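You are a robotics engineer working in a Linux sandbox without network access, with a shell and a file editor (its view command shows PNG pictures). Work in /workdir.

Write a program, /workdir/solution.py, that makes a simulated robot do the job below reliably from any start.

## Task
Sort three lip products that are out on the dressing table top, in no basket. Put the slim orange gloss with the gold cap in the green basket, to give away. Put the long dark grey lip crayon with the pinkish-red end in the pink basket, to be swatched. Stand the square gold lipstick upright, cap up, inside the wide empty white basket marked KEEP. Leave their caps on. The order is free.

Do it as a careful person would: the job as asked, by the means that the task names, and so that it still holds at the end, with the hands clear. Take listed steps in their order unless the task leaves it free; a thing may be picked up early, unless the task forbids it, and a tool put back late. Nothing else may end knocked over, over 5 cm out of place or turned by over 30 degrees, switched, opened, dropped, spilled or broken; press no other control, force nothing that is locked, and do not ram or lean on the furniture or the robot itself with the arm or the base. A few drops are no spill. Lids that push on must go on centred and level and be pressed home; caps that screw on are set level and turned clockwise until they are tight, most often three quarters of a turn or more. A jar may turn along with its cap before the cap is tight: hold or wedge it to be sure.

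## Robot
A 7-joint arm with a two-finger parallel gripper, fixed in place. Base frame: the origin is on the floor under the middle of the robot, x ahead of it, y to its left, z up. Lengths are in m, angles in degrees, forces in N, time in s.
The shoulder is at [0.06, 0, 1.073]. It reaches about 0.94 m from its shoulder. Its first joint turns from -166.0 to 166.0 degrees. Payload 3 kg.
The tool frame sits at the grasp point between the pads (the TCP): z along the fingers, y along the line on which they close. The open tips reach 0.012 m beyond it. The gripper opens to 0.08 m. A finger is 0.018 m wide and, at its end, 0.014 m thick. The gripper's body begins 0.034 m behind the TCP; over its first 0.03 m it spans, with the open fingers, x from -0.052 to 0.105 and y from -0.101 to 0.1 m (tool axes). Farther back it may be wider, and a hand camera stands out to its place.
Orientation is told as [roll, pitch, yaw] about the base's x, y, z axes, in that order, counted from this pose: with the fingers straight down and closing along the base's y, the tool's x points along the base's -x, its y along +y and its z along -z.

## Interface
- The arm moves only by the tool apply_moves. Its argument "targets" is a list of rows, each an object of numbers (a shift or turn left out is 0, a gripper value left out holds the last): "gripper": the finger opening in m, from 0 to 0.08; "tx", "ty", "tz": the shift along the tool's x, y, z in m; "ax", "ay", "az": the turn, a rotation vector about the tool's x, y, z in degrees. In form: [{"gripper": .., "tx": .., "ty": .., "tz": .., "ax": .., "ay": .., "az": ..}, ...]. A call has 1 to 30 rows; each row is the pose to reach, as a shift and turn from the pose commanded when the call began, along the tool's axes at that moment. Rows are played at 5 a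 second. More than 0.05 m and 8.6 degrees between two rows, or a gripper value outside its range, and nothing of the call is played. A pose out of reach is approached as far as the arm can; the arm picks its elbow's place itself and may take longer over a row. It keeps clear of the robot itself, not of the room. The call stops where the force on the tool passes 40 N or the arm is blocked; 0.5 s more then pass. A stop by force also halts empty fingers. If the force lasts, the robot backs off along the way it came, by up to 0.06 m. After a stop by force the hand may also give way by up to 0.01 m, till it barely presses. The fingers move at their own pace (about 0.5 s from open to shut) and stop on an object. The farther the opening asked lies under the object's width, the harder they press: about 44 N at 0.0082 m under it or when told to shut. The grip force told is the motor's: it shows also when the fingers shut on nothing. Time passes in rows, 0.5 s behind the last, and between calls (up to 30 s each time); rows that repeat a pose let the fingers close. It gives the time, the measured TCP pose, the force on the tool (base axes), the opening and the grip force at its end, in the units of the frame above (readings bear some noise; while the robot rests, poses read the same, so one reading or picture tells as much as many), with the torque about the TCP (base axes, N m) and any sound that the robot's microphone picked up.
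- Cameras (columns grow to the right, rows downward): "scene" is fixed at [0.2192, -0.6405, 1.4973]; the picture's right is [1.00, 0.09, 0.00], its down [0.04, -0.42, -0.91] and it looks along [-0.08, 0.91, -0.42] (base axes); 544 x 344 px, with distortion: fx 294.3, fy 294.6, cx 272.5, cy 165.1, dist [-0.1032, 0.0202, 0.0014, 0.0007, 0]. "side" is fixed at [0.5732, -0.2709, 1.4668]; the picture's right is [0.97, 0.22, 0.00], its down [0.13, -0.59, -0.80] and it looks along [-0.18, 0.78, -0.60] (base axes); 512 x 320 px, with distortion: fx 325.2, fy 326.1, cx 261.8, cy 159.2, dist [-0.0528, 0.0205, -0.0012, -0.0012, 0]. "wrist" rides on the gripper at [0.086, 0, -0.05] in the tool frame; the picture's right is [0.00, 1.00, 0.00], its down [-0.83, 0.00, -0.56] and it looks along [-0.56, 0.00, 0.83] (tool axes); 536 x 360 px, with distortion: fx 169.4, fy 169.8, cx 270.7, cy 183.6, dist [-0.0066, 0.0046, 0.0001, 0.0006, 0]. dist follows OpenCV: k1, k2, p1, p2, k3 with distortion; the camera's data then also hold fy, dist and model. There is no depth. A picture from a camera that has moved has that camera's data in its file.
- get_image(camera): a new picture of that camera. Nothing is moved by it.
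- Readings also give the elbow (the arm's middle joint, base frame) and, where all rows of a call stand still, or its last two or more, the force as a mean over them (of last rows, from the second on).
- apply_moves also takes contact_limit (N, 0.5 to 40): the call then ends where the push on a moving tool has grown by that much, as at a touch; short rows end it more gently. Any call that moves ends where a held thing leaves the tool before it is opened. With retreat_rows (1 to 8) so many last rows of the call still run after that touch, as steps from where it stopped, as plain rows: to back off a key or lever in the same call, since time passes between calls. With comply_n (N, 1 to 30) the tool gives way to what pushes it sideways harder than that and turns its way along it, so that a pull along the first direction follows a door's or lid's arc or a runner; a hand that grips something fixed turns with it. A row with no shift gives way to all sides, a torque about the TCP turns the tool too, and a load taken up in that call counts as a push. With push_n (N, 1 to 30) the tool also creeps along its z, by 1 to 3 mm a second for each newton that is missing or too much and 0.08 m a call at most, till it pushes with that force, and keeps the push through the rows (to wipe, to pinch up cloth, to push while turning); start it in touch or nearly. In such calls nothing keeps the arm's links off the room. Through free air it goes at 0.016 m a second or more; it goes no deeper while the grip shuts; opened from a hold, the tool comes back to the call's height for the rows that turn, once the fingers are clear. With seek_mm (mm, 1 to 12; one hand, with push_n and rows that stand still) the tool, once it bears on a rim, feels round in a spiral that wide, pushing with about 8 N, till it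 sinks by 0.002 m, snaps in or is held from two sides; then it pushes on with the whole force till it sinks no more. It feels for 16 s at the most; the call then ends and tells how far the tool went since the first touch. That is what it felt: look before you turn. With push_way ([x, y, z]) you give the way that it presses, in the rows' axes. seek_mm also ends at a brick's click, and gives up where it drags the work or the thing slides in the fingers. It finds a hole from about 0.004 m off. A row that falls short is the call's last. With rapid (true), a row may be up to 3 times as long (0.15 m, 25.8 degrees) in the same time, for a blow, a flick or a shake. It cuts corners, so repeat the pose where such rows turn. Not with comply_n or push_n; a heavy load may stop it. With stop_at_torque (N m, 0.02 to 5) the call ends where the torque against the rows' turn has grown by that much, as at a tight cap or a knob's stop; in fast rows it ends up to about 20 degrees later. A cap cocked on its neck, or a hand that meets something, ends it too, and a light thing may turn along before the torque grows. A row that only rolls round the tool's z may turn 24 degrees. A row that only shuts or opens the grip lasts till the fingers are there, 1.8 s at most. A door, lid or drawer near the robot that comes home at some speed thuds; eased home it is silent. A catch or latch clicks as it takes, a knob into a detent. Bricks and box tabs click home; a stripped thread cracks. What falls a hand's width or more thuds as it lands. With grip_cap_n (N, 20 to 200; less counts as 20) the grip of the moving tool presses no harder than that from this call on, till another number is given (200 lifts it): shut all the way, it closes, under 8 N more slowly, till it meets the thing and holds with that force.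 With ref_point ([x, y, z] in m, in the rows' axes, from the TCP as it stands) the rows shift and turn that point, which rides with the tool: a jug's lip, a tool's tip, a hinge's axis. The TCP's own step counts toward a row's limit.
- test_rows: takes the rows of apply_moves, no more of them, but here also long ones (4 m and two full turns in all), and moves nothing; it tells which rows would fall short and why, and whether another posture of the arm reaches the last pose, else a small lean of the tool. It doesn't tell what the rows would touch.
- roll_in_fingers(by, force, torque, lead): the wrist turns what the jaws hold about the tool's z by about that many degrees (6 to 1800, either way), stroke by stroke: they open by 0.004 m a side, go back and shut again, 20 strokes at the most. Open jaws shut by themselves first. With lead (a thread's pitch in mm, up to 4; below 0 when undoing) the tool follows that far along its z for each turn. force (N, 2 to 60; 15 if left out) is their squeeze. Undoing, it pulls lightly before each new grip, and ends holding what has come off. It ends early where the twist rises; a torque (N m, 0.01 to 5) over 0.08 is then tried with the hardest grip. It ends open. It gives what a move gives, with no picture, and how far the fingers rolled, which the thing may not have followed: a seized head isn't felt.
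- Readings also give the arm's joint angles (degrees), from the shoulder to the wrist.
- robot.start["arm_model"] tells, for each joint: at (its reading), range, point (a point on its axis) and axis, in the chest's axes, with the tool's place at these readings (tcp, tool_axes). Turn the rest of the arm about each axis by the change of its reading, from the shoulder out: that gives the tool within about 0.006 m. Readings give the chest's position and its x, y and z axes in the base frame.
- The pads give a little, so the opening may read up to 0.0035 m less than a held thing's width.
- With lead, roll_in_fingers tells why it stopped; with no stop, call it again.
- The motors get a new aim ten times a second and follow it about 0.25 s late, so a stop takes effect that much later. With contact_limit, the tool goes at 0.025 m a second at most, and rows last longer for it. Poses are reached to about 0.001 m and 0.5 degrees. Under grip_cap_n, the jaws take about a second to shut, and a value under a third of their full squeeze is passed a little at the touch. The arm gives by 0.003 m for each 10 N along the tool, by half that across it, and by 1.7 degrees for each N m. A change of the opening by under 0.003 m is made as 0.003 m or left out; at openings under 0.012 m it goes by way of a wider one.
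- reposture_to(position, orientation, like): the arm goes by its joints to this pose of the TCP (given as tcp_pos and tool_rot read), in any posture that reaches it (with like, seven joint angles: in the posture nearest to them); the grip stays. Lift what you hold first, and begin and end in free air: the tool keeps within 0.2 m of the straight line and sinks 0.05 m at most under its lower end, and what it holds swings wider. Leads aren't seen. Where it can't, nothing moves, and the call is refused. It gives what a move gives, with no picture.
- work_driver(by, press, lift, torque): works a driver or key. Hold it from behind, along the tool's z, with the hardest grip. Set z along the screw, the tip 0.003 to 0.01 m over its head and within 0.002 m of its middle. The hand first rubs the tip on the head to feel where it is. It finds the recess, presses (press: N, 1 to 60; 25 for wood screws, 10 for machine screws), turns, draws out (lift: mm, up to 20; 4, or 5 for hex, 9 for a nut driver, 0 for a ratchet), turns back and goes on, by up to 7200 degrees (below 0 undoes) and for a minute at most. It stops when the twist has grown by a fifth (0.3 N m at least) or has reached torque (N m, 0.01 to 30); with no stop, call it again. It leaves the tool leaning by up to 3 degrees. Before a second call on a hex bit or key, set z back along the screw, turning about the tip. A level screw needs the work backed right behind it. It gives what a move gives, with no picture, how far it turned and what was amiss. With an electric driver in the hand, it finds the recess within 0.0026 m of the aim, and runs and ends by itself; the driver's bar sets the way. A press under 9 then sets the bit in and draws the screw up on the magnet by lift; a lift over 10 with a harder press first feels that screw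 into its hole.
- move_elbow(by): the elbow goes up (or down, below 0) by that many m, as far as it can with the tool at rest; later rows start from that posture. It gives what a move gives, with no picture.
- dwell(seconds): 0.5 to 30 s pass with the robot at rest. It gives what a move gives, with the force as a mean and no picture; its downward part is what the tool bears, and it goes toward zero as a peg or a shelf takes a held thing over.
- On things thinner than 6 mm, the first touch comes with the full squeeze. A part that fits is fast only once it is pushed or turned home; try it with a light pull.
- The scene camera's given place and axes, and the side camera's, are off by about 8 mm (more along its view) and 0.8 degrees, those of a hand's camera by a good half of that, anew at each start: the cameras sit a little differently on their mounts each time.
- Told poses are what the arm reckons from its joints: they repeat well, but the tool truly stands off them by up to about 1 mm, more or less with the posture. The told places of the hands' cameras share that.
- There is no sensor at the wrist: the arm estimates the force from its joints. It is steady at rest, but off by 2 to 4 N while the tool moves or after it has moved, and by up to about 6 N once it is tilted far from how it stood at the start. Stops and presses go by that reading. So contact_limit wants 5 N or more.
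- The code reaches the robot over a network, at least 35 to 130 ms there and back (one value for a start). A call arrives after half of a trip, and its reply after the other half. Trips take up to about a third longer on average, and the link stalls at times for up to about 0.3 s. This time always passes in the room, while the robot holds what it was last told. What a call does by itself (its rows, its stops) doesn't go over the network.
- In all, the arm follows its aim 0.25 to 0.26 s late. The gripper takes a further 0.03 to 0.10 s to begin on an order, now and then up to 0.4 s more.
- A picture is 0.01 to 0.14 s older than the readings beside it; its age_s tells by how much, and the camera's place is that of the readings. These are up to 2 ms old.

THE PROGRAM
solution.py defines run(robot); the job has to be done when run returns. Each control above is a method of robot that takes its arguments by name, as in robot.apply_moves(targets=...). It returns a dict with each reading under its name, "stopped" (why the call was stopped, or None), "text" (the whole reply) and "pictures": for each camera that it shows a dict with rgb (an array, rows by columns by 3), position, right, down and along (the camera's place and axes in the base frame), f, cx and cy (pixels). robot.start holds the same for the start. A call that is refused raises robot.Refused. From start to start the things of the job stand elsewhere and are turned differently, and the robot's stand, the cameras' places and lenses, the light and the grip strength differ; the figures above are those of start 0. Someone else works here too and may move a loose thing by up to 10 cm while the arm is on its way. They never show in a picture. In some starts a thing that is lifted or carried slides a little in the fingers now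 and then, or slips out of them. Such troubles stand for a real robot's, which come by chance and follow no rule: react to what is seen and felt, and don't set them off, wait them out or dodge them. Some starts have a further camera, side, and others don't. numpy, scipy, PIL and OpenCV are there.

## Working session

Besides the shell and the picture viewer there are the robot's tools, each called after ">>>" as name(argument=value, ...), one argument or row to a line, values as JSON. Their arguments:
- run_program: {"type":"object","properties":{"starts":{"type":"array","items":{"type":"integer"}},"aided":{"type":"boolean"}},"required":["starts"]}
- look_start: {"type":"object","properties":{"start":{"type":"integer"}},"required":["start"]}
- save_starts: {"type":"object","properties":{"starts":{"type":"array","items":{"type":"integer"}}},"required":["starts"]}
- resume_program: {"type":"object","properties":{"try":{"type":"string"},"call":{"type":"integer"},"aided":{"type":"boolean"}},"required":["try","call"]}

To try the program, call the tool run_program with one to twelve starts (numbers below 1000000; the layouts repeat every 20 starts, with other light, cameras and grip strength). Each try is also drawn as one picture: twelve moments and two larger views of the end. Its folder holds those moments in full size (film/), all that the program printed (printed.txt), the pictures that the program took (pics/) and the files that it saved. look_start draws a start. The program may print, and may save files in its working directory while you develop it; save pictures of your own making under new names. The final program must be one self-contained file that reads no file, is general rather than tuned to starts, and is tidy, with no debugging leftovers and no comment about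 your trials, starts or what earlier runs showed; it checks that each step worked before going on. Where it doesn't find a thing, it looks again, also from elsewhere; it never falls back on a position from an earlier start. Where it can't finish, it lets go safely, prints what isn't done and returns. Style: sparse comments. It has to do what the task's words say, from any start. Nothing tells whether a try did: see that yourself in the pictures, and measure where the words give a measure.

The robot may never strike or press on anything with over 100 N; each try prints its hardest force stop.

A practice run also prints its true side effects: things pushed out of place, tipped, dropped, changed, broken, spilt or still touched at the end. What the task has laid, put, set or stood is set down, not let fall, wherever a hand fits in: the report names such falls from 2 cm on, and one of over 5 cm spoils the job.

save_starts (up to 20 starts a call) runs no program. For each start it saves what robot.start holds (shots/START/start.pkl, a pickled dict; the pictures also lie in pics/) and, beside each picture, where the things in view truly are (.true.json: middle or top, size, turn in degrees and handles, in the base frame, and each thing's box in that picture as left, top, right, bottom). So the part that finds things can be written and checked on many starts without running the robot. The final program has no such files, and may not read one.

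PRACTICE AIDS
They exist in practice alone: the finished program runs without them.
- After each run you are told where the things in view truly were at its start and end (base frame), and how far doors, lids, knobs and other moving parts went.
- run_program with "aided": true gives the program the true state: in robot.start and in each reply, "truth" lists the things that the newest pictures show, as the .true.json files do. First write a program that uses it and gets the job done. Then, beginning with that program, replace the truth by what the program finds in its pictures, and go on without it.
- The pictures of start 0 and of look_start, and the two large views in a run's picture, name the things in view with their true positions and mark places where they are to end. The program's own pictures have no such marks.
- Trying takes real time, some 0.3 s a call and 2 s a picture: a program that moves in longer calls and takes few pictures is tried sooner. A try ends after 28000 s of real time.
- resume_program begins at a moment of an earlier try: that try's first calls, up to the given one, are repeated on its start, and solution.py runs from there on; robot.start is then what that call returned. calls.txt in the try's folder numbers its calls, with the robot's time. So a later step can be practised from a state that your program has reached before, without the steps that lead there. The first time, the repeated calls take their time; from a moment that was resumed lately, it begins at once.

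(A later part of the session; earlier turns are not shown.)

```bash
cd /workdir; cat dev/p4_act.py; cat dev/debug.py; cat dev/build.sh; cat dev/tr.sh
```

```text
# ---------------------------------------------------------------- acting

# Viewpoints as (bearing, distance from the shoulder, height over the table, twist, pitch).
SWEEPS = (((88, 0.66, 0.27, 0, 10), (72, 0.64, 0.24, -45, 5), (60, 0.62, 0.29, 45, 25),
           (46, 0.66, 0.27, -15, -10), (33, 0.62, 0.24, 50, 10), (18, 0.66, 0.27, 0, 15)),
          ((100, 0.6, 0.27, 20, 0), (80, 0.55, 0.24, 30, 15), (58, 0.68, 0.27, -20, -10),
           (42, 0.55, 0.24, -35, 15), (25, 0.6, 0.27, 25, -5), (5, 0.6, 0.27, -20, 10)))


class Setback(Exception):
    """A step did not work; the message says how."""


class Arm:
    """The robot's motion calls, with poses in the base frame."""

    def __init__(self, robot):
        self.robot = robot
        self.note(robot.start)

    def note(self, reply):
        axes = Rotation.from_euler("xyz", reply["tool_rot"], degrees=True).as_matrix()
        self.tool, self.width = pose(reply["tcp_pos"], axes @ TOOL_DOWN), reply["gripper_width"]
        return reply["stopped"]

    def follow(self, poses, **options):
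        """Returns why the motion was stopped, or None."""
        for first in range(0, len(poses), 24):
            local = np.linalg.inv(self.tool) @ poses[first:first + 24]
            values = np.c_[local[:, :3, 3], Rotation.from_matrix(local[:, :3, :3]).as_rotvec(degrees=True)]
            rows = [dict(zip(("tx", "ty", "tz", "ax", "ay", "az"), row)) for row in values.tolist()]
            try:
                stopped = self.note(self.robot.apply_moves(targets=rows, **options))
            except self.robot.Refused:
                stopped = "a move was refused"
            if stopped:
                return stopped
        return None

    def go(self, goal, **options):
        stopped = self.follow(route(self.tool, goal), **options)
        distance, angle = gap(self.tool, goal)
        if stopped or distance > 0.012 or angle > 4:
            raise Setback(stopped or "the arm did not reach its pose")

    def lower(self, goal, beyond):
        """Feels its way down to the goal and up to `beyond` it; returns how far past it that ended.

        The force reading is rough, so a touch counts only when it comes twice at the same depth.
        """
        way = way_down(goal)
        depths = np.r_[np.arange(-0.016, -0.005, 0.002), np.arange(beyond, -0.005, -0.0008)[::-1]]
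        touch = -np.inf
        for _ in range(8):
            depth = (self.tool[:3, 3] - goal[:3, 3]) @ way
            if depth < -0.022:
                stopped = self.follow(route(self.tool, shifted(goal, -0.018 * way)), contact_limit=8)
            else:
                stopped = self.follow(shifted(goal, depths[depths > depth][:, None] * way), contact_limit=5)
            before, depth = depth, (self.tool[:3, 3] - goal[:3, 3]) @ way
            if (stopped and depth < touch + 0.0015) or (not stopped and before >= -0.022):
                break
            touch = depth if stopped else touch
        return depth

    def grip(self, opening):
        self.note(self.robot.apply_moves(targets=[{"gripper": float(opening)}], grip_cap_n=GRIP_FORCE))

    def picture(self):
        self.note(self.robot.dwell(seconds=0.5))
        return View(self.robot.get_image(camera="wrist")["pictures"]["wrist"], self.tool, self.width)


class Sorter:
    def __init__(self, robot):
        self.arm = Arm(robot)
        self.level, self.calibration = USUAL_TABLE_HEIGHT, None
        self.baskets, self.places, self.done = {}, {}, set()
        self.item = self.held = self.taken_at = None

    def obstacles(self, item):
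        rims = np.vstack([apply(basket, rim_points(colour, 0.008)[0]) for colour, basket in self.baskets.items()])
        others = [spheres(other, place, 0.008) for other, place in self.places.items() if other is not item]
        return np.vstack([np.c_[rims, np.full(len(rims), RIM_RADIUS)], *others])

    def above(self, tools):
        """The poses backed off until the hand, and what it holds, pass over the rims and the lipstick."""
        points = np.vstack(hand_parts(self.arm.width))
        height = LIPSTICK.length + 0.025
        if self.item:
            points = np.vstack([points, apply(self.held, outline(self.item))])
            height = 0.075 if self.item.upright else height - 0.006
        way = way_down(tools)
        return shifted(tools, (np.maximum(self.level + height - lowest(tools, points), 0) / way[..., 2])[..., None] * way)

    def rise(self):
        goal = self.above(self.arm.tool)
        if gap(goal, self.arm.tool)[0] > 0.006:
            self.arm.go(goal)

    def travel(self, goal):
        """Goes to the pose, or as low over it as is free of the things on the table."""
        self.rise()
        goal = self.above(goal)
        stopped = self.arm.follow(self.above(route(self.arm.tool, goal)))
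        if stopped or gap(self.arm.tool, goal)[0] > 0.015:
            raise Setback(stopped or "the arm did not reach its pose")

    def viewpoint(self, bearing, distance, height, twisted, pitch):
        spot = SHOULDER + distance * turn("z", bearing)[:, 0]
        return pose([*spot[:2], self.level + height], hand(bearing + twisted, pitch))

    def look(self):
        view = self.arm.picture().develop(*self.calibration)
        if self.item:
            self.held = fit_held(self.item, self.held, view)
            view.hide(apply(view.tool @ self.held, outline(self.item)), 3)
        return view

    def inspect(self, place):
        """Two close views of a place, from different sides."""
        out = place[:3, 3] - SHOULDER
        views = []
        for twisted in (-30, 45)[::1 if twist(self.arm.tool) < 8 else -1]:
            self.travel(self.viewpoint(heading(out), min(np.hypot(*out[:2]), 0.74), 0.16, twisted, 0))
            views.append(self.look())
        return views

    def sweep(self, viewpoints):
        self.arm.grip(0.08)
        views = []
        for viewpoint in viewpoints[::1 if heading(self.arm.tool[:3, 3]) > 45 else -1]:
            self.travel(self.viewpoint(*viewpoint))
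            views.append(self.arm.picture())
        self.calibration = self.calibration or calibrate(views)
        return [view.develop(*self.calibration) for view in views]

    def survey(self):
        """Finds the table's height, the baskets and the products that are not yet known."""
        for viewpoints in SWEEPS:
            views = self.sweep(viewpoints)
            first = not self.baskets
            for colour in [colour for colour in RIM_HALF_SIZE if colour not in self.baskets]:
                basket = find_basket(colour, views, self.level, free_height=first)
                if basket is not None:
                    self.baskets[colour] = basket
            if first and self.baskets:
                self.set_level(np.mean([basket[2, 3] for basket in self.baskets.values()]))
            for item in [item for item in PRODUCTS if item not in self.places]:
                place = find_product(item, views, self.level)
                if place is not None:
                    self.places[item] = place
            if len(self.baskets) == len(RIM_HALF_SIZE) and len(self.places) == len(PRODUCTS):
                return

    def set_level(self, level):
        for place in self.places.values():
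            place[2, 3] += level - self.level
        for basket in self.baskets.values():
            basket[2, 3] = level
        self.level = level

    def relocate(self, item, near):
        """Looks for a product around where it was last; forgets its place if it is not there."""
        self.places.pop(item, None)
        place = find_product(item, self.inspect(near), self.level, near, 0.22)
        if place is None:
            raise Setback("it is not where it was")
        self.places[item] = place

    def confirm_basket(self, colour, view):
        """Updates a basket's pose from a close view; returns whether it still stood where it was."""
        basket, match = fit_basket(colour, self.baskets[colour], [view], 0.002)
        TRACE.append(("confirm", colour, round(match, 2), np.round(gap(basket, self.baskets[colour]), 4)))
        if match > 0.3 and gap(basket, self.baskets[colour])[0] < 0.015:
            self.baskets[colour] = basket
            return True
        basket = find_basket(colour, self.inspect(basket), self.level, basket[:3, 3])
        if basket is None:
            del self.baskets[colour]
            raise Setback(f"the {colour} basket is not where it was")
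        self.baskets[colour] = basket
        return False

    def aim(self, item):
        """Hovers over the product until a picture confirms the planned grasp."""
        looked = False
        for tries in range(7):
            place = self.places[item]
            grasp = plan(item, place, self.baskets[item.basket], self.level, self.obstacles(item), self.arm.tool)
            if grasp is None:
                raise Setback("there is no room for the hand")
            distance, angle = gap(self.above(grasp.tool), self.arm.tool)
            if abs(self.arm.width - grasp.opening) > 0.003:
                self.arm.grip(grasp.opening)
            if looked and distance < 0.012 + 0.004 * tries and angle < 12 + 3 * tries:
                return grasp
            self.travel(grasp.tool)
            view = self.look()
            seen = find_product(item, [view], self.level, place)
            looked = seen is not None
            if looked:
                self.places[item] = seen
            else:
                self.relocate(item, place)
            for colour, basket in list(self.baskets.items()):
                if looked and colour != "white" and inside(colour, basket, place[:3, 3], -0.1).all():
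                    looked = self.confirm_basket(colour, view)
        raise Setback("its place stays uncertain")

    def take(self, item):
        grasp = self.aim(item)
        place = self.places[item]
        self.arm.go(self.above(grasp.tool))
        past = self.arm.lower(grasp.tool, 0 if stands(place) else 0.006)
        if past < -0.006:
            raise Setback("the hand met something on its way down")
        tips = lowest(self.arm.tool, np.vstack(hand_parts(grasp.opening)[:2]))
        if grasp.cost < 3 and not stands(place) and past < 0.005:
            self.set_level(tips)
        self.arm.grip(0)
        if not self.holds(item):
            raise Setback("the fingers missed it")
        self.item, self.taken_at = item, self.arm.tool
        self.held = squared(np.linalg.inv(self.arm.tool) @ self.places.pop(item))

    def holds(self, item):
        return 2 * item.radius - 0.005 < self.arm.width < 3 * item.radius

    def deliver(self, item):
        """Carries the held product over its basket, checks both, and sets it down."""
        looked = False
        for tries in range(7):
            move = release(item, self.held, self.baskets[item.basket], self.obstacles(item), self.arm.tool)
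            if move is None:
                raise Setback("there is no way to set it down in its basket")
            distance, angle = gap(self.above(move.tool), self.arm.tool)
            if looked and distance < 0.012 + 0.004 * tries and angle < 8 + 3 * tries:
                break
            self.travel(move.tool)
            looked = self.confirm_basket(item.basket, self.look())
        else:
            raise Setback("its basket's place stays uncertain")
        self.arm.go(self.above(move.tool))
        past = self.arm.lower(move.tool, 0.012 if item.upright else 0)
        if not self.holds(item):
            raise Setback("it slipped out")
        if past < (-0.02 if item.upright else -0.005):
            raise Setback("the hand met something on its way down")
        self.let_go(0.05 if item.upright else self.arm.width + 0.0038)

    def let_go(self, opening):
        self.places[self.item] = self.arm.tool @ self.held
        self.item = None
        self.arm.grip(opening)
        self.rise()

    def is_sorted(self, item):
        place = self.places[item]
        return inside(item.basket, self.baskets[item.basket], place[:3, 3]).all() and stands(place) == item.upright

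    def sort(self, item):
        if item not in self.places or item.basket not in self.baskets:
            self.survey()
        if item not in self.places or item.basket not in self.baskets:
            raise Setback("it or its basket is nowhere to be seen")
        if not self.is_sorted(item):
            self.take(item)
            self.deliver(item)
            self.arm.grip(0.08)
            self.relocate(item, self.places[item])
        if not self.is_sorted(item):
            raise Setback("it did not end up as it should")
        self.done.add(item)

    def recover(self):
        """Puts back what is still held, and leaves the hand empty and clear."""
        if self.item and self.holds(self.item):
            self.travel(self.taken_at)
            self.arm.lower(self.taken_at, 0.004)
            self.let_go(self.arm.width + 0.012)
        elif self.item:
            item, near, self.item = self.item, self.arm.tool @ self.held, None
            self.rise()
            self.arm.grip(0.08)
            self.relocate(item, near)
        else:
            if self.arm.width < 0.02:
                self.arm.grip(self.arm.width + 0.006)
            self.rise()


def run(robot):
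    sorter, trouble = Sorter(robot), {}
    for item in PRODUCTS * ROUNDS:
        for _ in range(2):
            if item in sorter.done:
                break
            try:
                sorter.sort(item)
            except Setback as setback:
                trouble[item] = setback
                print(f"The {item.name}: {setback}.")
                with suppress(Setback):
                    sorter.recover()
    with suppress(Setback):
        sorter.travel(sorter.viewpoint(45, 0.5, 0.3, 0, 0))
    for item in PRODUCTS:
        if item not in sorter.done:
            print(f"Not done: the {item.name} is not known to be in the {item.basket} basket ({trouble[item]}).")


# ---- development wrapper
import pickle, time
class _Trace(list):
    def append(self, x):
        print('   ', *x)
TRACE = _Trace()
_run = run
_NAMES = ('square lipstick', 'lip crayon', 'lip gloss', 'give away basket', 'to swatch basket', 'keep basket')
class _Spy:
    def __init__(s, robot):
        s.r, s.start, s.Refused, s.T, s.log, s.o, s.n = robot, robot.start, robot.Refused, {}, [], robot.start, 0
        s.truth(robot.start)
    def truth(s, o):
        for t in o.get('truth', []):
            if 'centre' in t or t['name'] not in s.T:
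                old = s.T.get(t['name'])
                if t['name'] in _NAMES and old and 'centre' in old and (np.linalg.norm(np.subtract(old['centre'], t['centre'])) > 0.0015 or abs(old['yaw'] - t['yaw']) > 2):
                    print('  TRUE', t['name'], t['centre'], t['yaw'], t.get('tilt'))
                s.T[t['name']] = t
    def __getattr__(s, name):
        def call(**kw):
            o = getattr(s.r, name)(**kw); s.n += 1
            if name == 'get_image':
                s.truth(o); so = _S[0]
                s.log.append(dict(n=s.n, picture=o['pictures']['wrist'], tool=so.arm.tool, width=so.arm.width, T=dict(s.T), item=so.item and so.item.name, held=so.held, baskets={k: v.copy() for k, v in so.baskets.items()}, level=so.level))
                print(s.n, 'picture', len(s.log) - 1)
            elif name != 'test_rows':
                s.o = o
                if name != 'dwell':
                    print(s.n, name[:5], len(kw.get('targets', [])), kw.get('contact_limit', ''), 't=%.1f' % o['time_s'], o['tcp_pos'], o['tool_rot'], 'F', o['contact_force'], 'w', o['gripper_width'], (o['stopped'] or '')[:70], 'SHORT' if 'short' in o['text'] or 'out of reach' in o['text'] else '')
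            return o
        return call
_S = []
_init = Sorter.__init__
def _spy_init(self, robot):
    _init(self, robot); _S.append(self)
Sorter.__init__ = _spy_init
def _wrap(name):
    f = getattr(Sorter, name)
    def g(self, *a):
        print('>>', name, *[getattr(x, 'name', '') for x in a])
        return f(self, *a)
    setattr(Sorter, name, g)
for _n in ('survey', 'take', 'deliver', 'relocate', 'recover', 'let_go'):
    _wrap(_n)
_lvl = Sorter.set_level
def _set_level(self, level):
    print('    level %.4f' % level); _lvl(self, level)
Sorter.set_level = _set_level
def run(robot):
    np.set_printoptions(precision=4, suppress=True, linewidth=200)
    spy = _Spy(robot); _S.clear(); t0 = time.process_time()
    import io, contextlib, traceback
    out = io.StringIO()
    try:
        with contextlib.redirect_stdout(out):
            _run(spy)
    except Exception:
        out.write('CRASH ' + traceback.format_exc())
    finally:
        open('trace.txt', 'w').write(out.getvalue())
        pickle.dump(dict(log=spy.log, calibration=_S[0].calibration), open('log.pkl', 'wb'))
    text = out.getvalue()
    print('\n'.join(l for l in text.splitlines() if l.startswith(('The ', 'Not done'))) or 'no setbacks', text[text.index('CRASH'):] if 'CRASH' in text else '', 'cpu %.0f' % (time.process_time() - t0))
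#!/bin/sh
# build.sh dev|final
cd /workdir
if [ "$1" = final ]; then
  cat dev/p1_head.py dev/p2_see.py dev/p3_plan.py dev/p4_act.py | grep -v 'TRACE' > solution.py
else
  cat dev/p1_head.py dev/p2_see.py dev/p3_plan.py dev/p4_act.py dev/debug.py > solution.py
fi
python3 -c "import solution" && wc -l solution.py
#!/bin/sh
# tr.sh run pattern before after
sed -e 's/stopped in row/ROW/; s/the force on the tool changed.*/TOUCH/; s/the held thing left.*/LEFT/; s/square gold //; s/dark grey lip //; s/orange //' runs/$1/trace.txt | grep -v '^    \(lipstick\|crayon\|gloss\) ' | grep -B$3 -A$4 "$2" | cut -c1-130
```

View /workdir/start0/pics/000_side.png

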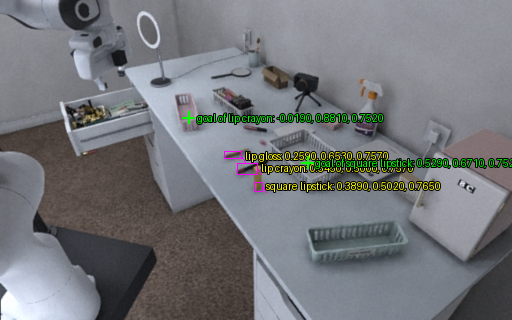

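```bash
cd /workdir; ls runs | tail -30; cat dev/inhand.py; cat dev/theld.py; cat dev/crops3.py; python3 dev/inhand.py '012_*'
```

```text
006_start28
006_start29
007_start29
008_start30
008_start31
008_start33
008_start34
008_start35
008_start36
008_start38
009_start40
010_start41
010_start42
010_start43
010_start44
010_start45
010_start46
010_start47
010_start48
010_start49
010_start50
010_start54
010_start58
011_start40
012_start41
012_start43
012_start47
012_start49
012_start50
012_start58
import sys, pickle, glob
TRACE = []
exec(''.join(open(f'dev/{p}.py').read() for p in ('p1_head', 'p2_see', 'p3_plan')))
np.set_printoptions(precision=1, suppress=True, linewidth=220)
NAMES = {LIPSTICK.name: ('square lipstick', 'square lipstick cap', 0.0275), CRAYON.name: ('lip crayon', 'lip crayon cap', 0.002), GLOSS.name: ('lip gloss', 'lip gloss wand cap', 0.01425)}
ITEM = {i.name: i for i in PRODUCTS}
def true_pose(T, name):
    n, c, off = NAMES[name]; t = T[n]
    if name == LIPSTICK.name:
        ax = np.subtract(T[c]['centre'], t['centre']); ax /= np.linalg.norm(ax)
        if t['tilt'] == 0: ax = UP
    else:
        a, b = np.radians(t['yaw'] + 90), np.radians(t['tilt']); ax = np.array([np.cos(a)*np.sin(b), np.sin(a)*np.sin(b), np.cos(b)])
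        if c in T and t['tilt'] != 90:
            d = np.subtract(T[c]['centre'], t['centre'])
            if np.linalg.norm(d) < 0.06 and d[:2] @ ax[:2] < 0: ax[:2] *= -1
    return np.array(t['centre']) + off*ax, ax
if __name__ == '__main__':
  for f in sorted(glob.glob('runs/%s/log.pkl' % sys.argv[1])):
    D = pickle.load(open(f, 'rb')); out = []
    for k, o in enumerate(D['log']):
        if o['item']:
            c, ax = true_pose(o['T'], o['item']); R = o['tool'][:3, :3]
            c = R.T @ (c - o['tool'][:3, 3]); ax = R.T @ ax; h = o['held']
            ang = np.degrees(np.arctan2(-ax[2], ax[0]) - np.arctan2(-h[2, 0], h[0, 0])); ang = (ang + 180) % 360 - 180
            out.append('%d %s %s %.0f' % (k, o['item'].split()[-1][:2], (c - h[:3, 3])*1e3, ang))
    print(f.split('/')[1], ' | '.join(out))
import sys, time; sys.path.insert(0,'dev')
from inhand import *
for f in sorted(glob.glob('runs/%s/log.pkl' % sys.argv[1])):
    D = pickle.load(open(f, 'rb'))
    for k, o in enumerate(D['log']):
        if o['item']:
            c, ax = true_pose(o['T'], o['item']); R = o['tool'][:3, :3]
            c = R.T @ (c - o['tool'][:3, 3]); ax = R.T @ ax; h = o['held']; it = ITEM[o['item']]
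            true = squared(pose(c, np.c_[ax, ax, ax]))
            def d(p):
                m = p @ np.linalg.inv(h); return np.array([m[0, 3]*1e3, m[2, 3]*1e3, np.degrees(np.arctan2(-m[2, 0], m[0, 0]))])
            v = View(o['picture'], o['tool'], o['width']).develop(*D['calibration'])
            new = fit_held(it, h, v); t = TRACE[-1]
            print(f.split('/')[1][-2:], k, o['item'].split()[-1][:2], 'x%4.0f' % (h[0, 3]*1e3), 'true', d(true), 'fit', t[3] * [1e3, 1e3, 1], 'out', d(new), t[1], t[2])
import sys; sys.path.insert(0,'dev')
from inhand import *
tiles=[]
for a in sys.argv[2:]:
    s, k = a.split(':')
    D = pickle.load(open(f'runs/{sys.argv[1]}_start{s}/log.pkl','rb')); o = D['log'][int(k)]
    v = View(o['picture'], o['tool'], o['width']).develop(*D['calibration']); it = ITEM[o['item']]
    a = o['picture']['rgb'].copy()
    b = np.dstack([((v.shade(n)+1)*127).astype('u1') for n in (it.colours[0], it.colours[1], it.colours[1])])
    for st in (outline(it, end=it.split), outline(it, start=it.split)):
        h = cv2.convexHull(v.project(apply(o['tool'] @ o['held'], st)).astype('i4')); cv2.polylines(b,[h],True,(0,255,0),1)
    tiles.append(np.hstack([a[:, 210:330], b[:, 210:330]]))
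n = (len(tiles)+1)//2
im = np.vstack([np.hstack(tiles[:n]), np.hstack(tiles[n:])]) if len(tiles) > 6 else np.hstack(tiles)
cv2.imwrite('pics/crops.png', im[...,::-1])
012_start41 7 li [-1.3  0.1  1.4] 0 | 11 cr [ 1.2  0.9 -0.3] -0 | 21 gl [-1.5 -0.6  0.7] 0
012_start43 7 li [-0.9  0.1 -0.7] 0 | 11 cr [-0.  -0.1  2.7] 1 | 15 gl [-1.3 -0.7  0.3] 0
012_start47 7 li [ 0.7  0.3 23. ] -3 | 8 li [ 0.1 -0.2 22.6] -3 | 9 li [-0.1 -0.1 22.6] -3 | 10 li [-0.6 -0.1 22.3] -2 | 22 gl [-2.4  0.8 -2. ] 0
012_start49 7 li [ 5.  -0.2 24.7] 1 | 8 li [ 5.1 -0.1 24.9] 1 | 9 li [ 4.1 -0.1 24.8] 1 | 11 li [ 1.8 -0.1  0.9] -0 | 15 cr [-0.3 -0.3  2.5] 0 | 19 gl [-1.1 -0.8  0.6] 0
012_start50 7 li [ 0.8  0.4 -0.4] -0 | 13 gl [ 0.7 -0.8  0.6] -1 | 17 cr [ 1.5 -1.1  0.1] -1
012_start58 7 li [ 0.  -0.2 -0.9] 0 | 11 cr [ 1.1  0.3 -0.3] 0 | 18 gl [ 0.2  6.1 -1.1] -2
```

```bash
cd /workdir; dev/tr.sh 012_start47 '>> take lip' 0 40 | head -70; echo ------; dev/tr.sh 012_start49 '>> take lip' 0 22 | head -60
```

```text
>> take lipstick
20 apply 1  t=52.1 [0.6883, 0.2045, 1.0199] [-0.1, 15.4, 18.1] F [-0.7, 0.1, 2.6] w 0.0518  
21 apply 20  t=56.7 [0.3887, 0.4314, 0.8726] [0.0, 0.1, 137.9] F [-2.0, -0.4, 1.0] w 0.0518  
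23 picture 6
24 apply 1  t=59.0 [0.3885, 0.4328, 0.8726] [0.0, 0.0, 136.2] F [-1.2, -2.5, 1.0] w 0.0518  
25 apply 2 8 t=61.3 [0.3878, 0.4328, 0.829] [-0.3, 0.2, 135.8] F [-2.3, 0.5, 1.0] w 0.0518  
26 apply 13 5 t=64.4 [0.3885, 0.4323, 0.8104] [0.2, -0.1, 135.8] F [-0.5, -1.2, 1.8] w 0.0518  
27 apply 1  t=66.0 [0.3885, 0.4324, 0.8104] [0.1, -0.1, 135.8] F [-0.4, -1.2, 1.8] w 0.0191  
>> deliver lipstick
28 apply 3  t=67.2 [0.3887, 0.4321, 0.8862] [0.2, -0.1, 135.8] F [-3.0, -0.5, -0.8] w 0.019  
29 apply 8  t=69.4 [0.5259, 0.6013, 0.8856] [0.3, -0.3, 135.4] F [-4.5, -2.3, 1.4] w 0.019  
  TRUE square lipstick [0.525, 0.601, 0.817] -45.0 3
  TRUE keep basket [0.597, 0.671, 0.782] -61.0 3
31 picture 7
    held 0.06 0.31 [0.0013 0.0086 7.029 ]
    confirm white 0.08 [0.0007 1.1821]
32 apply 6  t=72.7 [0.5154, 0.5831, 0.909] [-0.1, -0.3, 97.6] F [-2.0, 1.4, -0.5] w 0.019  
  TRUE square lipstick [0.515, 0.585, 0.841] -83.0 3
  TRUE keep basket [0.597, 0.67, 0.778] -61.0 0
34 picture 8
    held 0.07 0.36 [0.002  0.0094 6.2019]
35 apply 11  t=76.8 [0.5149, 0.5837, 0.9096] [-0.3, -0.2, 22.4] F [-1.3, -0.5, 1.5] w 0.019  
  TRUE square lipstick [0.517, 0.584, 0.842] -158.0 3
37 picture 9
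    held 0.07 0.41 [0.0021 0.0105 5.0438]
    white 0.68 0.68 0.73
38 apply 3  t=81.2 [0.5934, 0.5902, 0.8844] [0.1, -0.2, 29.6] F [-1.0, 1.4, 0.6] w 0.019  
  TRUE square lipstick [0.595, 0.592, 0.817] -151.0 3
40 picture 10
    held 0.08 0.37 [0.0019 0.0096 5.9446]
    confirm white 0.66 [0.0022 0.1396]
41 apply 1  t=83.5 [0.5959, 0.5907, 0.8855] [-0.2, 0.1, 29.8] F [-2.8, 0.1, 0.4] w 0.019  
42 apply 2 8 t=86.5 [0.5972, 0.59, 0.8365] [0.3, -0.1, 29.8] F [-1.8, -0.4, 2.4] w 0.019 ROW 2: TOUCH
43 apply 1 8 t=87.7 [0.5967, 0.591, 0.8364] [-0.2, 0.1, 29.9] F [-0.8, -0.8, 3.6] w 0.019 ROW 1: TOUCH
The lipstick: the hand met something on its way down.
>> recover
44 apply 2  t=88.6 [0.5966, 0.5896, 0.8851] [0.2, 0.0, 29.9] F [0.6, 0.3, 1.7] w 0.019  
45 apply 16  t=92.4 [0.3891, 0.4326, 0.8854] [-0.1, 0.0, 135.7] F [-1.7, -0.2, 1.0] w 0.019  
46 apply 2 8 t=95.3 [0.3892, 0.4323, 0.8366] [0.3, -0.3, 135.6] F [-0.6, 0.5, 3.5] w 0.019 ROW 2: TOUCH
47 apply 1 8 t=96.3 [0.3889, 0.4322, 0.8365] [0.2, -0.3, 135.6] F [-1.1, -0.9, 2.9] w 0.019 ROW 1: TOUCH
>> let_go 
--
>> take lipstick
50 apply 1  t=99.5 [0.3887, 0.4322, 0.8726] [0.2, -0.2, 136.1] F [1.5, 1.4, 2.0] w 0.052  
51 apply 3  t=100.6 [0.3884, 0.4333, 0.8759] [0.0, -17.8, 135.4] F [-3.3, -0.2, 1.6] w 0.052  
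  TRUE lip crayon [0.332, 0.542, 0.757] 135.0 90
  TRUE square lipstick [0.387, 0.433, 0.768] -44.0 0
  TRUE keep basket [0.464, 0.529, 0.778] -97.0 0
53 picture 11
54 apply 8  t=104.5 [0.3779, 0.4428, 0.875] [0.0, -18.2, 82.8] F [-1.0, 0.5, 2.3] w 0.052  
56 picture 12
57 apply 6  t=108.3 [0.3878, 0.4403, 0.8758] [0.1, -17.8, 121.9] F [-2.5, -0.7, 1.0] w 0.052  
59 picture 13
60 apply 8  t=112.3 [0.3816, 0.4442, 0.8752] [0.3, -17.9, 72.9] F [-2.4, 0.8, 0.7] w 0.052  
62 picture 14
63 apply 7  t=115.9 [0.3889, 0.4419, 0.8748] [-0.3, -18.3, 118.7] F [-1.4, -2.0, 2.5] w 0.052  
65 picture 15
66 apply 7  t=119.6 [0.3821, 0.4445, 0.8752] [0.3, -17.9, 71.6] F [-0.1, -1.4, 0.5] w 0.052  
68 picture 16
69 apply 7  t=123.2 [0.3891, 0.4423, 0.8752] [-0.2, -17.9, 114.9] F [-0.9, 1.1, 1.4] w 0.052  
71 picture 17
The lipstick: its place stays uncertain.
>> recover
>> take crayon
72 apply 1  t=127.4 [0.3891, 0.4424, 0.8751] [-0.2, -18.0, 114.7] F [-2.1, 0.6, 1.5] w 0.036  
73 apply 16  t=131.2 [0.3464, 0.5319, 0.8753] [0.0, 18.1, 44.9] F [-0.9, -0.9, 0.3] w 0.036  
75 picture 18
76 apply 1  t=135.1 [0.334, 0.5439, 0.8745] [0.0, 18.1, 45.3] F [-1.1, -0.5, 1.3] w 0.036  
78 picture 19
79 apply 1  t=138.5 [0.3337, 0.5443, 0.8756] [0.0, 18.0, 45.4] F [-0.9, 0.0, 1.8] w 0.036  
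------
>> take lipstick
20 apply 1  t=56.4 [0.6873, 0.2041, 1.0192] [0.1, 14.9, 18.2] F [-0.2, 0.8, -0.3] w 0.0522  
21 apply 20  t=61.0 [0.4964, 0.4681, 0.8764] [0.1, -9.1, 134.1] F [-0.8, 1.0, 1.2] w 0.0522  
23 picture 6
24 apply 1  t=63.5 [0.4959, 0.4683, 0.8755] [-0.1, -8.8, 133.5] F [-0.5, 0.6, 1.8] w 0.0522  
25 apply 2 8 t=66.0 [0.4947, 0.468, 0.8304] [-0.1, -8.8, 133.6] F [0.3, 1.2, 0.3] w 0.0522  
26 apply 13 5 t=69.2 [0.4954, 0.4676, 0.8126] [0.1, -9.2, 134.0] F [0.1, 0.2, 0.4] w 0.0522  
27 apply 1  t=71.1 [0.4954, 0.4677, 0.8128] [0.1, -9.2, 134.0] F [0.0, 0.2, 0.4] w 0.0192  
>> deliver lipstick
28 apply 3  t=72.5 [0.496, 0.4685, 0.8877] [0.1, -9.2, 134.0] F [0.3, 0.4, -0.6] w 0.0189  
29 apply 8  t=74.8 [0.6531, 0.5135, 0.8862] [0.2, -8.7, 83.0] F [-2.2, -1.3, 0.4] w 0.0189  
  TRUE square lipstick [0.653, 0.512, 0.815] -97.0 1
  TRUE keep basket [0.754, 0.553, 0.778] 135.0 0
31 picture 7
    held 0.17 0.46 [0.0041 0.0103 9.6525]
    confirm white 0.1 [0.0016 0.1177]
32 apply 2  t=77.5 [0.6242, 0.4809, 0.9122] [0.0, -0.4, 85.6] F [0.1, 0.4, -1.1] w 0.0189  
  TRUE square lipstick [0.624, 0.469, 0.842] -95.0 10
34 picture 8
    held 0.16 0.38 [ 0.0034  0.0082 12.4991]
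35 apply 11  t=82.0 [0.6228, 0.4799, 0.9114] [-0.3, -0.2, 10.6] F [0.3, 1.7, 1.2] w 0.0189  
  TRUE square lipstick [0.612, 0.477, 0.841] -170.0 10
37 picture 9
--
>> take lipstick
43 apply 1  t=97.2 [0.4957, 0.4678, 0.876] [-0.1, -9.4, 134.6] F [0.4, 1.3, -0.3] w 0.0518  
44 apply 3  t=98.5 [0.4955, 0.4683, 0.8783] [0.1, -27.9, 133.9] F [-0.4, 0.4, 0.5] w 0.0518  
  TRUE square lipstick [0.496, 0.467, 0.765] -46.0 0
46 picture 10
47 apply 1  t=101.1 [0.4967, 0.4682, 0.8771] [0.1, -27.9, 135.0] F [0.2, 0.2, 1.2] w 0.0518  
48 apply 2 8 t=103.6 [0.4959, 0.4688, 0.8304] [0.1, -27.9, 134.9] F [-0.3, 0.0, 0.8] w 0.0518  
49 apply 13 5 t=106.9 [0.4957, 0.4689, 0.8124] [-0.4, -28.1, 135.6] F [-0.5, -0.9, 0.8] w 0.0518  
50 apply 1  t=108.7 [0.4957, 0.4689, 0.8126] [-0.4, -28.1, 135.6] F [-0.6, -1.0, 0.8] w 0.0192  
>> deliver lipstick
51 apply 3  t=110.0 [0.4952, 0.4689, 0.8872] [-0.4, -28.1, 135.6] F [0.4, 0.1, -0.4] w 0.0192  
52 apply 13  t=113.3 [0.7254, 0.5244, 0.8873] [0.0, -27.9, 45.1] F [0.9, -1.0, 0.4] w 0.0192  
  TRUE square lipstick [0.724, 0.523, 0.84] -135.0 0
54 picture 11
    held 0.85 0.91 [ 0.0008  0.0019 -0.0782]
    confirm white 0.6 [0.0014 0.5319]
55 apply 1  t=115.9 [0.7232, 0.526, 0.8872] [0.0, -27.9, 44.6] F [1.6, -1.0, 0.4] w 0.0192  
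56 apply 2 8 t=118.8 [0.7231, 0.5268, 0.8328] [0.2, -28.4, 44.6] F [0.5, -0.6, 0.9] w 0.0192  
57 apply 24 5 t=123.2 [0.724, 0.5269, 0.8153] [0.0, -27.9, 44.7] F [0.3, 0.7, 1.2] w 0.0192 ROW 19: TOUCH
58 apply 16 5 t=125.1 [0.7236, 0.5264, 0.8152] [0.0, -27.9, 44.7] F [-0.1, 1.0, 1.1] w 0.0192 ROW 6: TOUCH
>> let_go 
59 apply 1  t=126.1 [0.7236, 0.5264, 0.8151] [0.0, -27.9, 44.7] F [0.0, 1.1, 0.1] w 0.0502  
60 apply 3  t=127.3 [0.7225, 0.526, 0.8773] [0.0, -28.1, 44.7] F [1.7, -0.1, -0.7] w 0.0502  
```

```bash
cd /workdir; python3 dev/crops3.py 012 41:7 47:7 47:8 49:7 49:9 49:11
```

```text
(no output)
```

View /workdir/pics/crops.png

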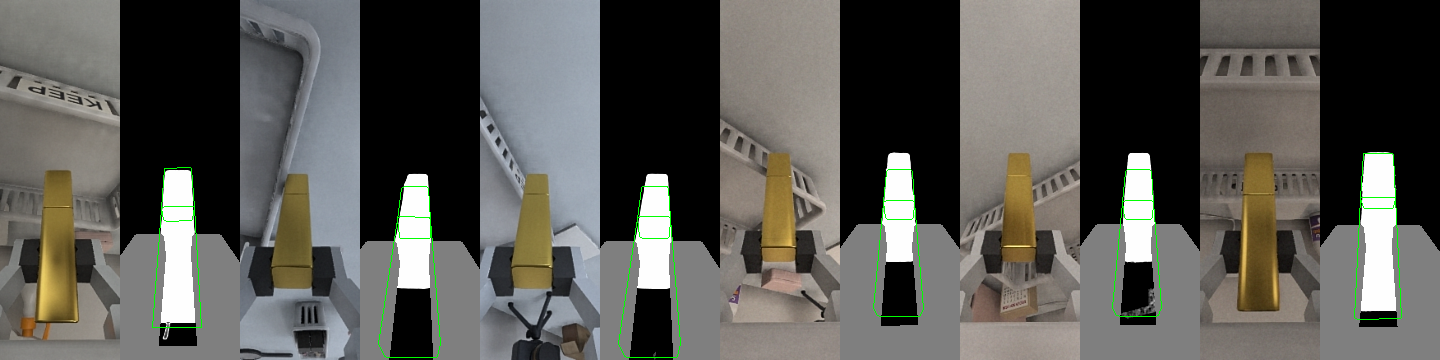

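```bash
cd /workdir; for r in runs/009_* runs/010_* runs/012_*; do n=$(basename $r); if grep -q "held thing left" $r/trace.txt; then echo "== $n"; dev/tr.sh $n 'LEFT' 3 9 | grep -v '^--' | grep 'LEFT\|deliver\|TRUE\|apply 1  t' | head -24; fi; done
```

```text
== 010_start41
27 apply 1  t=64.9 [0.4238, 0.5381, 0.8112] [-0.2, -17.9, 95.1] F [1.3, 0.2, 0.6] w 0.0252  
>> deliver lipstick
28 apply 3  t=66.2 [0.4227, 0.538, 0.8863] [-0.4, -18.1, 95.4] F [1.7, -0.5, 0.3] w 0.0062 ROW 3: LEFT
The lipstick: ROW 3: LEFT
29 apply 1  t=67.5 [0.4231, 0.5382, 0.8864] [-0.4, -18.1, 95.4] F [2.1, -0.2, 0.0] w 0.0801  
  TRUE square lipstick [0.419, 0.536, 0.765] -78.0 0
== 010_start43
51 apply 1  t=103.4 [0.3153, 0.5702, 0.7632] [0.4, -8.9, 45.3] F [-0.6, 0.2, 1.0] w 0.0134  
>> deliver crayon
52 apply 4  t=104.9 [0.3158, 0.5702, 0.8682] [0.0, -8.9, 45.3] F [-1.9, -0.3, 0.1] w 0.0 ROW 4: LEFT
The crayon: ROW 4: LEFT
53 apply 1  t=106.1 [0.3161, 0.5703, 0.8685] [0.0, -8.9, 45.3] F [-1.7, -0.4, 0.1] w 0.0799  
  TRUE lip crayon [0.338, 0.587, 0.757] -43.0 90
== 010_start47
97 apply 1  t=208.1 [0.2957, 0.6155, 0.7661] [0.2, 17.6, 41.7] F [0.4, 0.5, 0.2] w 0.0142  
>> deliver gloss
99 apply 17  t=211.7 [0.4569, 0.4619, 0.8812] [0.1, 11.2, 26.9] F [-2.5, -1.7, 2.6] w 0.0 ROW 8: LEFT
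The gloss: ROW 8: LEFT
100 apply 1  t=212.9 [0.4564, 0.4615, 0.8815] [0.0, 11.1, 26.9] F [-1.5, -0.2, 1.9] w 0.0797  
  TRUE lip gloss [0.454, 0.476, 0.757] -93.0 90
  TRUE square lipstick [0.529, 0.602, 0.768] -43.0 0
  TRUE keep basket [0.534, 0.604, 0.778] -44.0 0
== 010_start49
27 apply 1  t=65.4 [0.4946, 0.47, 0.8125] [-0.2, -8.8, 119.7] F [0.1, 1.6, 1.6] w 0.0218  
>> deliver lipstick
28 apply 3  t=66.7 [0.4945, 0.4686, 0.8879] [-0.5, -8.9, 119.6] F [0.2, 1.3, 0.6] w 0.0019 ROW 3: LEFT
The lipstick: ROW 3: LEFT
29 apply 1  t=68.0 [0.4946, 0.4686, 0.8879] [-0.4, -8.9, 119.6] F [0.2, 1.4, 0.5] w 0.0797  
  TRUE square lipstick [0.494, 0.468, 0.765] -72.0 0
67 apply 1  t=133.9 [0.4221, 0.5355, 0.764] [0.0, -9.3, 44.9] F [0.9, 0.7, 0.7] w 0.0134  
>> deliver crayon
68 apply 4  t=135.8 [0.4222, 0.5351, 0.8698] [-0.1, -9.3, 44.9] F [0.5, 1.8, 0.2] w 0.0 ROW 4: LEFT
The crayon: ROW 4: LEFT
69 apply 1  t=137.1 [0.4223, 0.535, 0.8695] [-0.1, -9.2, 44.9] F [0.4, 1.8, -0.2] w 0.08  
  TRUE lip crayon [0.446, 0.558, 0.757] -45.0 90
83 apply 1  t=167.4 [0.4155, 0.5282, 0.7642] [-0.4, -9.1, 44.7] F [-0.6, -0.3, 0.5] w 0.0134  
>> deliver crayon
84 apply 4  t=168.6 [0.4155, 0.5279, 0.8527] [-0.3, -9.5, 44.7] F [1.2, 2.1, 2.0] w 0.0 ROW 4: LEFT
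The crayon: ROW 4: LEFT
85 apply 1  t=169.5 [0.4151, 0.5278, 0.8744] [-0.3, -9.3, 44.7] F [1.4, 1.9, 0.6] w 0.0  
86 apply 1  t=170.7 [0.4152, 0.528, 0.8746] [-0.3, -9.3, 44.7] F [1.5, 2.0, 1.0] w 0.08  
  TRUE lip crayon [0.444, 0.557, 0.757] -45.0 90
147 apply 10  t=283.7 [0.1303, 0.7924, 0.9041] [-8.4, 6.5, 168.0] F [1.2, 1.3, 0.3] w 0.0 ROW 3: LEFT
The crayon: ROW 3: LEFT
148 apply 1  t=284.9 [0.1303, 0.7923, 0.9042] [-8.4, 6.5, 167.9] F [0.6, 1.4, 0.2] w 0.08  
  TRUE lip crayon [0.065, 0.795, 0.757] 112.0 90
== 010_start50
27 apply 1  t=60.4 [0.4241, 0.5381, 0.811] [0.3, -18.2, 95.5] F [-1.0, 0.9, 0.8] w 0.025  
>> deliver lipstick
28 apply 3  t=61.5 [0.4236, 0.5383, 0.8865] [0.3, -18.2, 95.5] F [0.3, -0.4, 0.9] w 0.0 ROW 3: LEFT
The lipstick: ROW 3: LEFT
29 apply 1  t=62.8 [0.4237, 0.5383, 0.8863] [0.3, -18.2, 95.5] F [-0.1, -0.7, 0.8] w 0.08  
  TRUE square lipstick [0.42, 0.538, 0.765] -96.0 0
92 apply 1  t=165.4 [0.2787, 0.6751, 0.7645] [0.4, -17.9, 42.5] F [-2.2, 0.4, 1.5] w 0.014  
>> deliver gloss
93 apply 4  t=166.6 [0.2786, 0.6741, 0.8468] [0.5, -18.0, 42.5] F [-0.6, 0.7, 0.7] w 0.0 ROW 4: LEFT
The gloss: ROW 4: LEFT
94 apply 1  t=167.3 [0.2782, 0.6738, 0.8747] [0.3, -17.8, 42.5] F [-0.2, 0.3, 1.1] w 0.0  
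95 apply 1  t=168.4 [0.2784, 0.674, 0.8751] [0.4, -17.8, 42.5] F [-0.3, -0.4, 1.6] w 0.08  
  TRUE lip gloss [0.296, 0.692, 0.757] -48.0 90
== 010_start58
75 apply 1  t=145.6 [0.3139, 0.566, 0.7686] [11.2, -8.9, 40.8] F [-0.9, -1.1, 1.8] w 0.0139  
>> deliver gloss
77 apply 19  t=148.8 [0.444, 0.4733, 0.8775] [8.5, -5.9, 50.2] F [-0.6, -1.8, -0.1] w 0.0 ROW 5: LEFT
The gloss: ROW 5: LEFT
78 apply 1  t=150.0 [0.4438, 0.4734, 0.8775] [8.5, -5.9, 50.1] F [-0.7, -1.7, -0.1] w 0.0799  
  TRUE lip gloss [0.396, 0.432, 0.757] 77.0 90
== 012_start41
79 apply 1  t=178.9 [0.3063, 0.6983, 0.7667] [4.2, -17.8, 41.6] F [1.8, -0.5, 0.5] w 0.0138  
>> deliver gloss
81 apply 15  t=181.4 [0.3234, 0.6818, 0.8728] [3.9, -17.4, 41.7] F [2.3, 0.5, 0.3] w 0.0 ROW 1: LEFT
The gloss: ROW 1: LEFT
82 apply 1  t=182.7 [0.323, 0.682, 0.8729] [3.8, -17.4, 41.7] F [2.0, 0.6, 0.2] w 0.0801  
83 apply 1  t=183.5 [0.324, 0.6819, 0.8788] [3.9, -17.4, 41.7] F [1.8, -0.9, -0.7] w 0.0801  
  TRUE lip gloss [0.298, 0.685, 0.757] -47.0 90
98 apply 1  t=213.9 [0.307, 0.6938, 0.7646] [0.0, -18.1, 43.6] F [2.9, -0.7, 2.5] w 0.014  
>> deliver gloss
99 apply 4  t=215.5 [0.3067, 0.6936, 0.8684] [-0.3, -17.8, 43.7] F [2.1, 0.4, 0.2] w 0.0003 ROW 4: LEFT
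The gloss: ROW 4: LEFT
100 apply 1  t=216.4 [0.3069, 0.6937, 0.8751] [-0.3, -17.8, 43.7] F [3.3, 0.7, -0.5] w 0.0003  
101 apply 1  t=217.6 [0.3069, 0.6938, 0.8754] [-0.3, -17.8, 43.7] F [3.3, 0.7, -0.3] w 0.0801  
  TRUE lip gloss [0.299, 0.688, 0.757] -47.0 90
== 012_start58
78 apply 1  t=159.1 [0.3406, 0.5889, 0.7684] [11.1, 8.8, 44.0] F [-2.1, -2.0, 1.8] w 0.0137  
>> deliver gloss
80 apply 18  t=162.0 [0.4461, 0.5106, 0.8768] [9.1, 4.8, 51.0] F [-1.5, -2.4, 0.4] w 0.0 ROW 4: LEFT
The gloss: ROW 4: LEFT
81 apply 1  t=163.2 [0.4461, 0.5106, 0.8768] [9.0, 4.8, 50.9] F [-2.2, -3.5, 0.2] w 0.0799  
  TRUE lip gloss [0.404, 0.53, 0.757] -43.0 90
```

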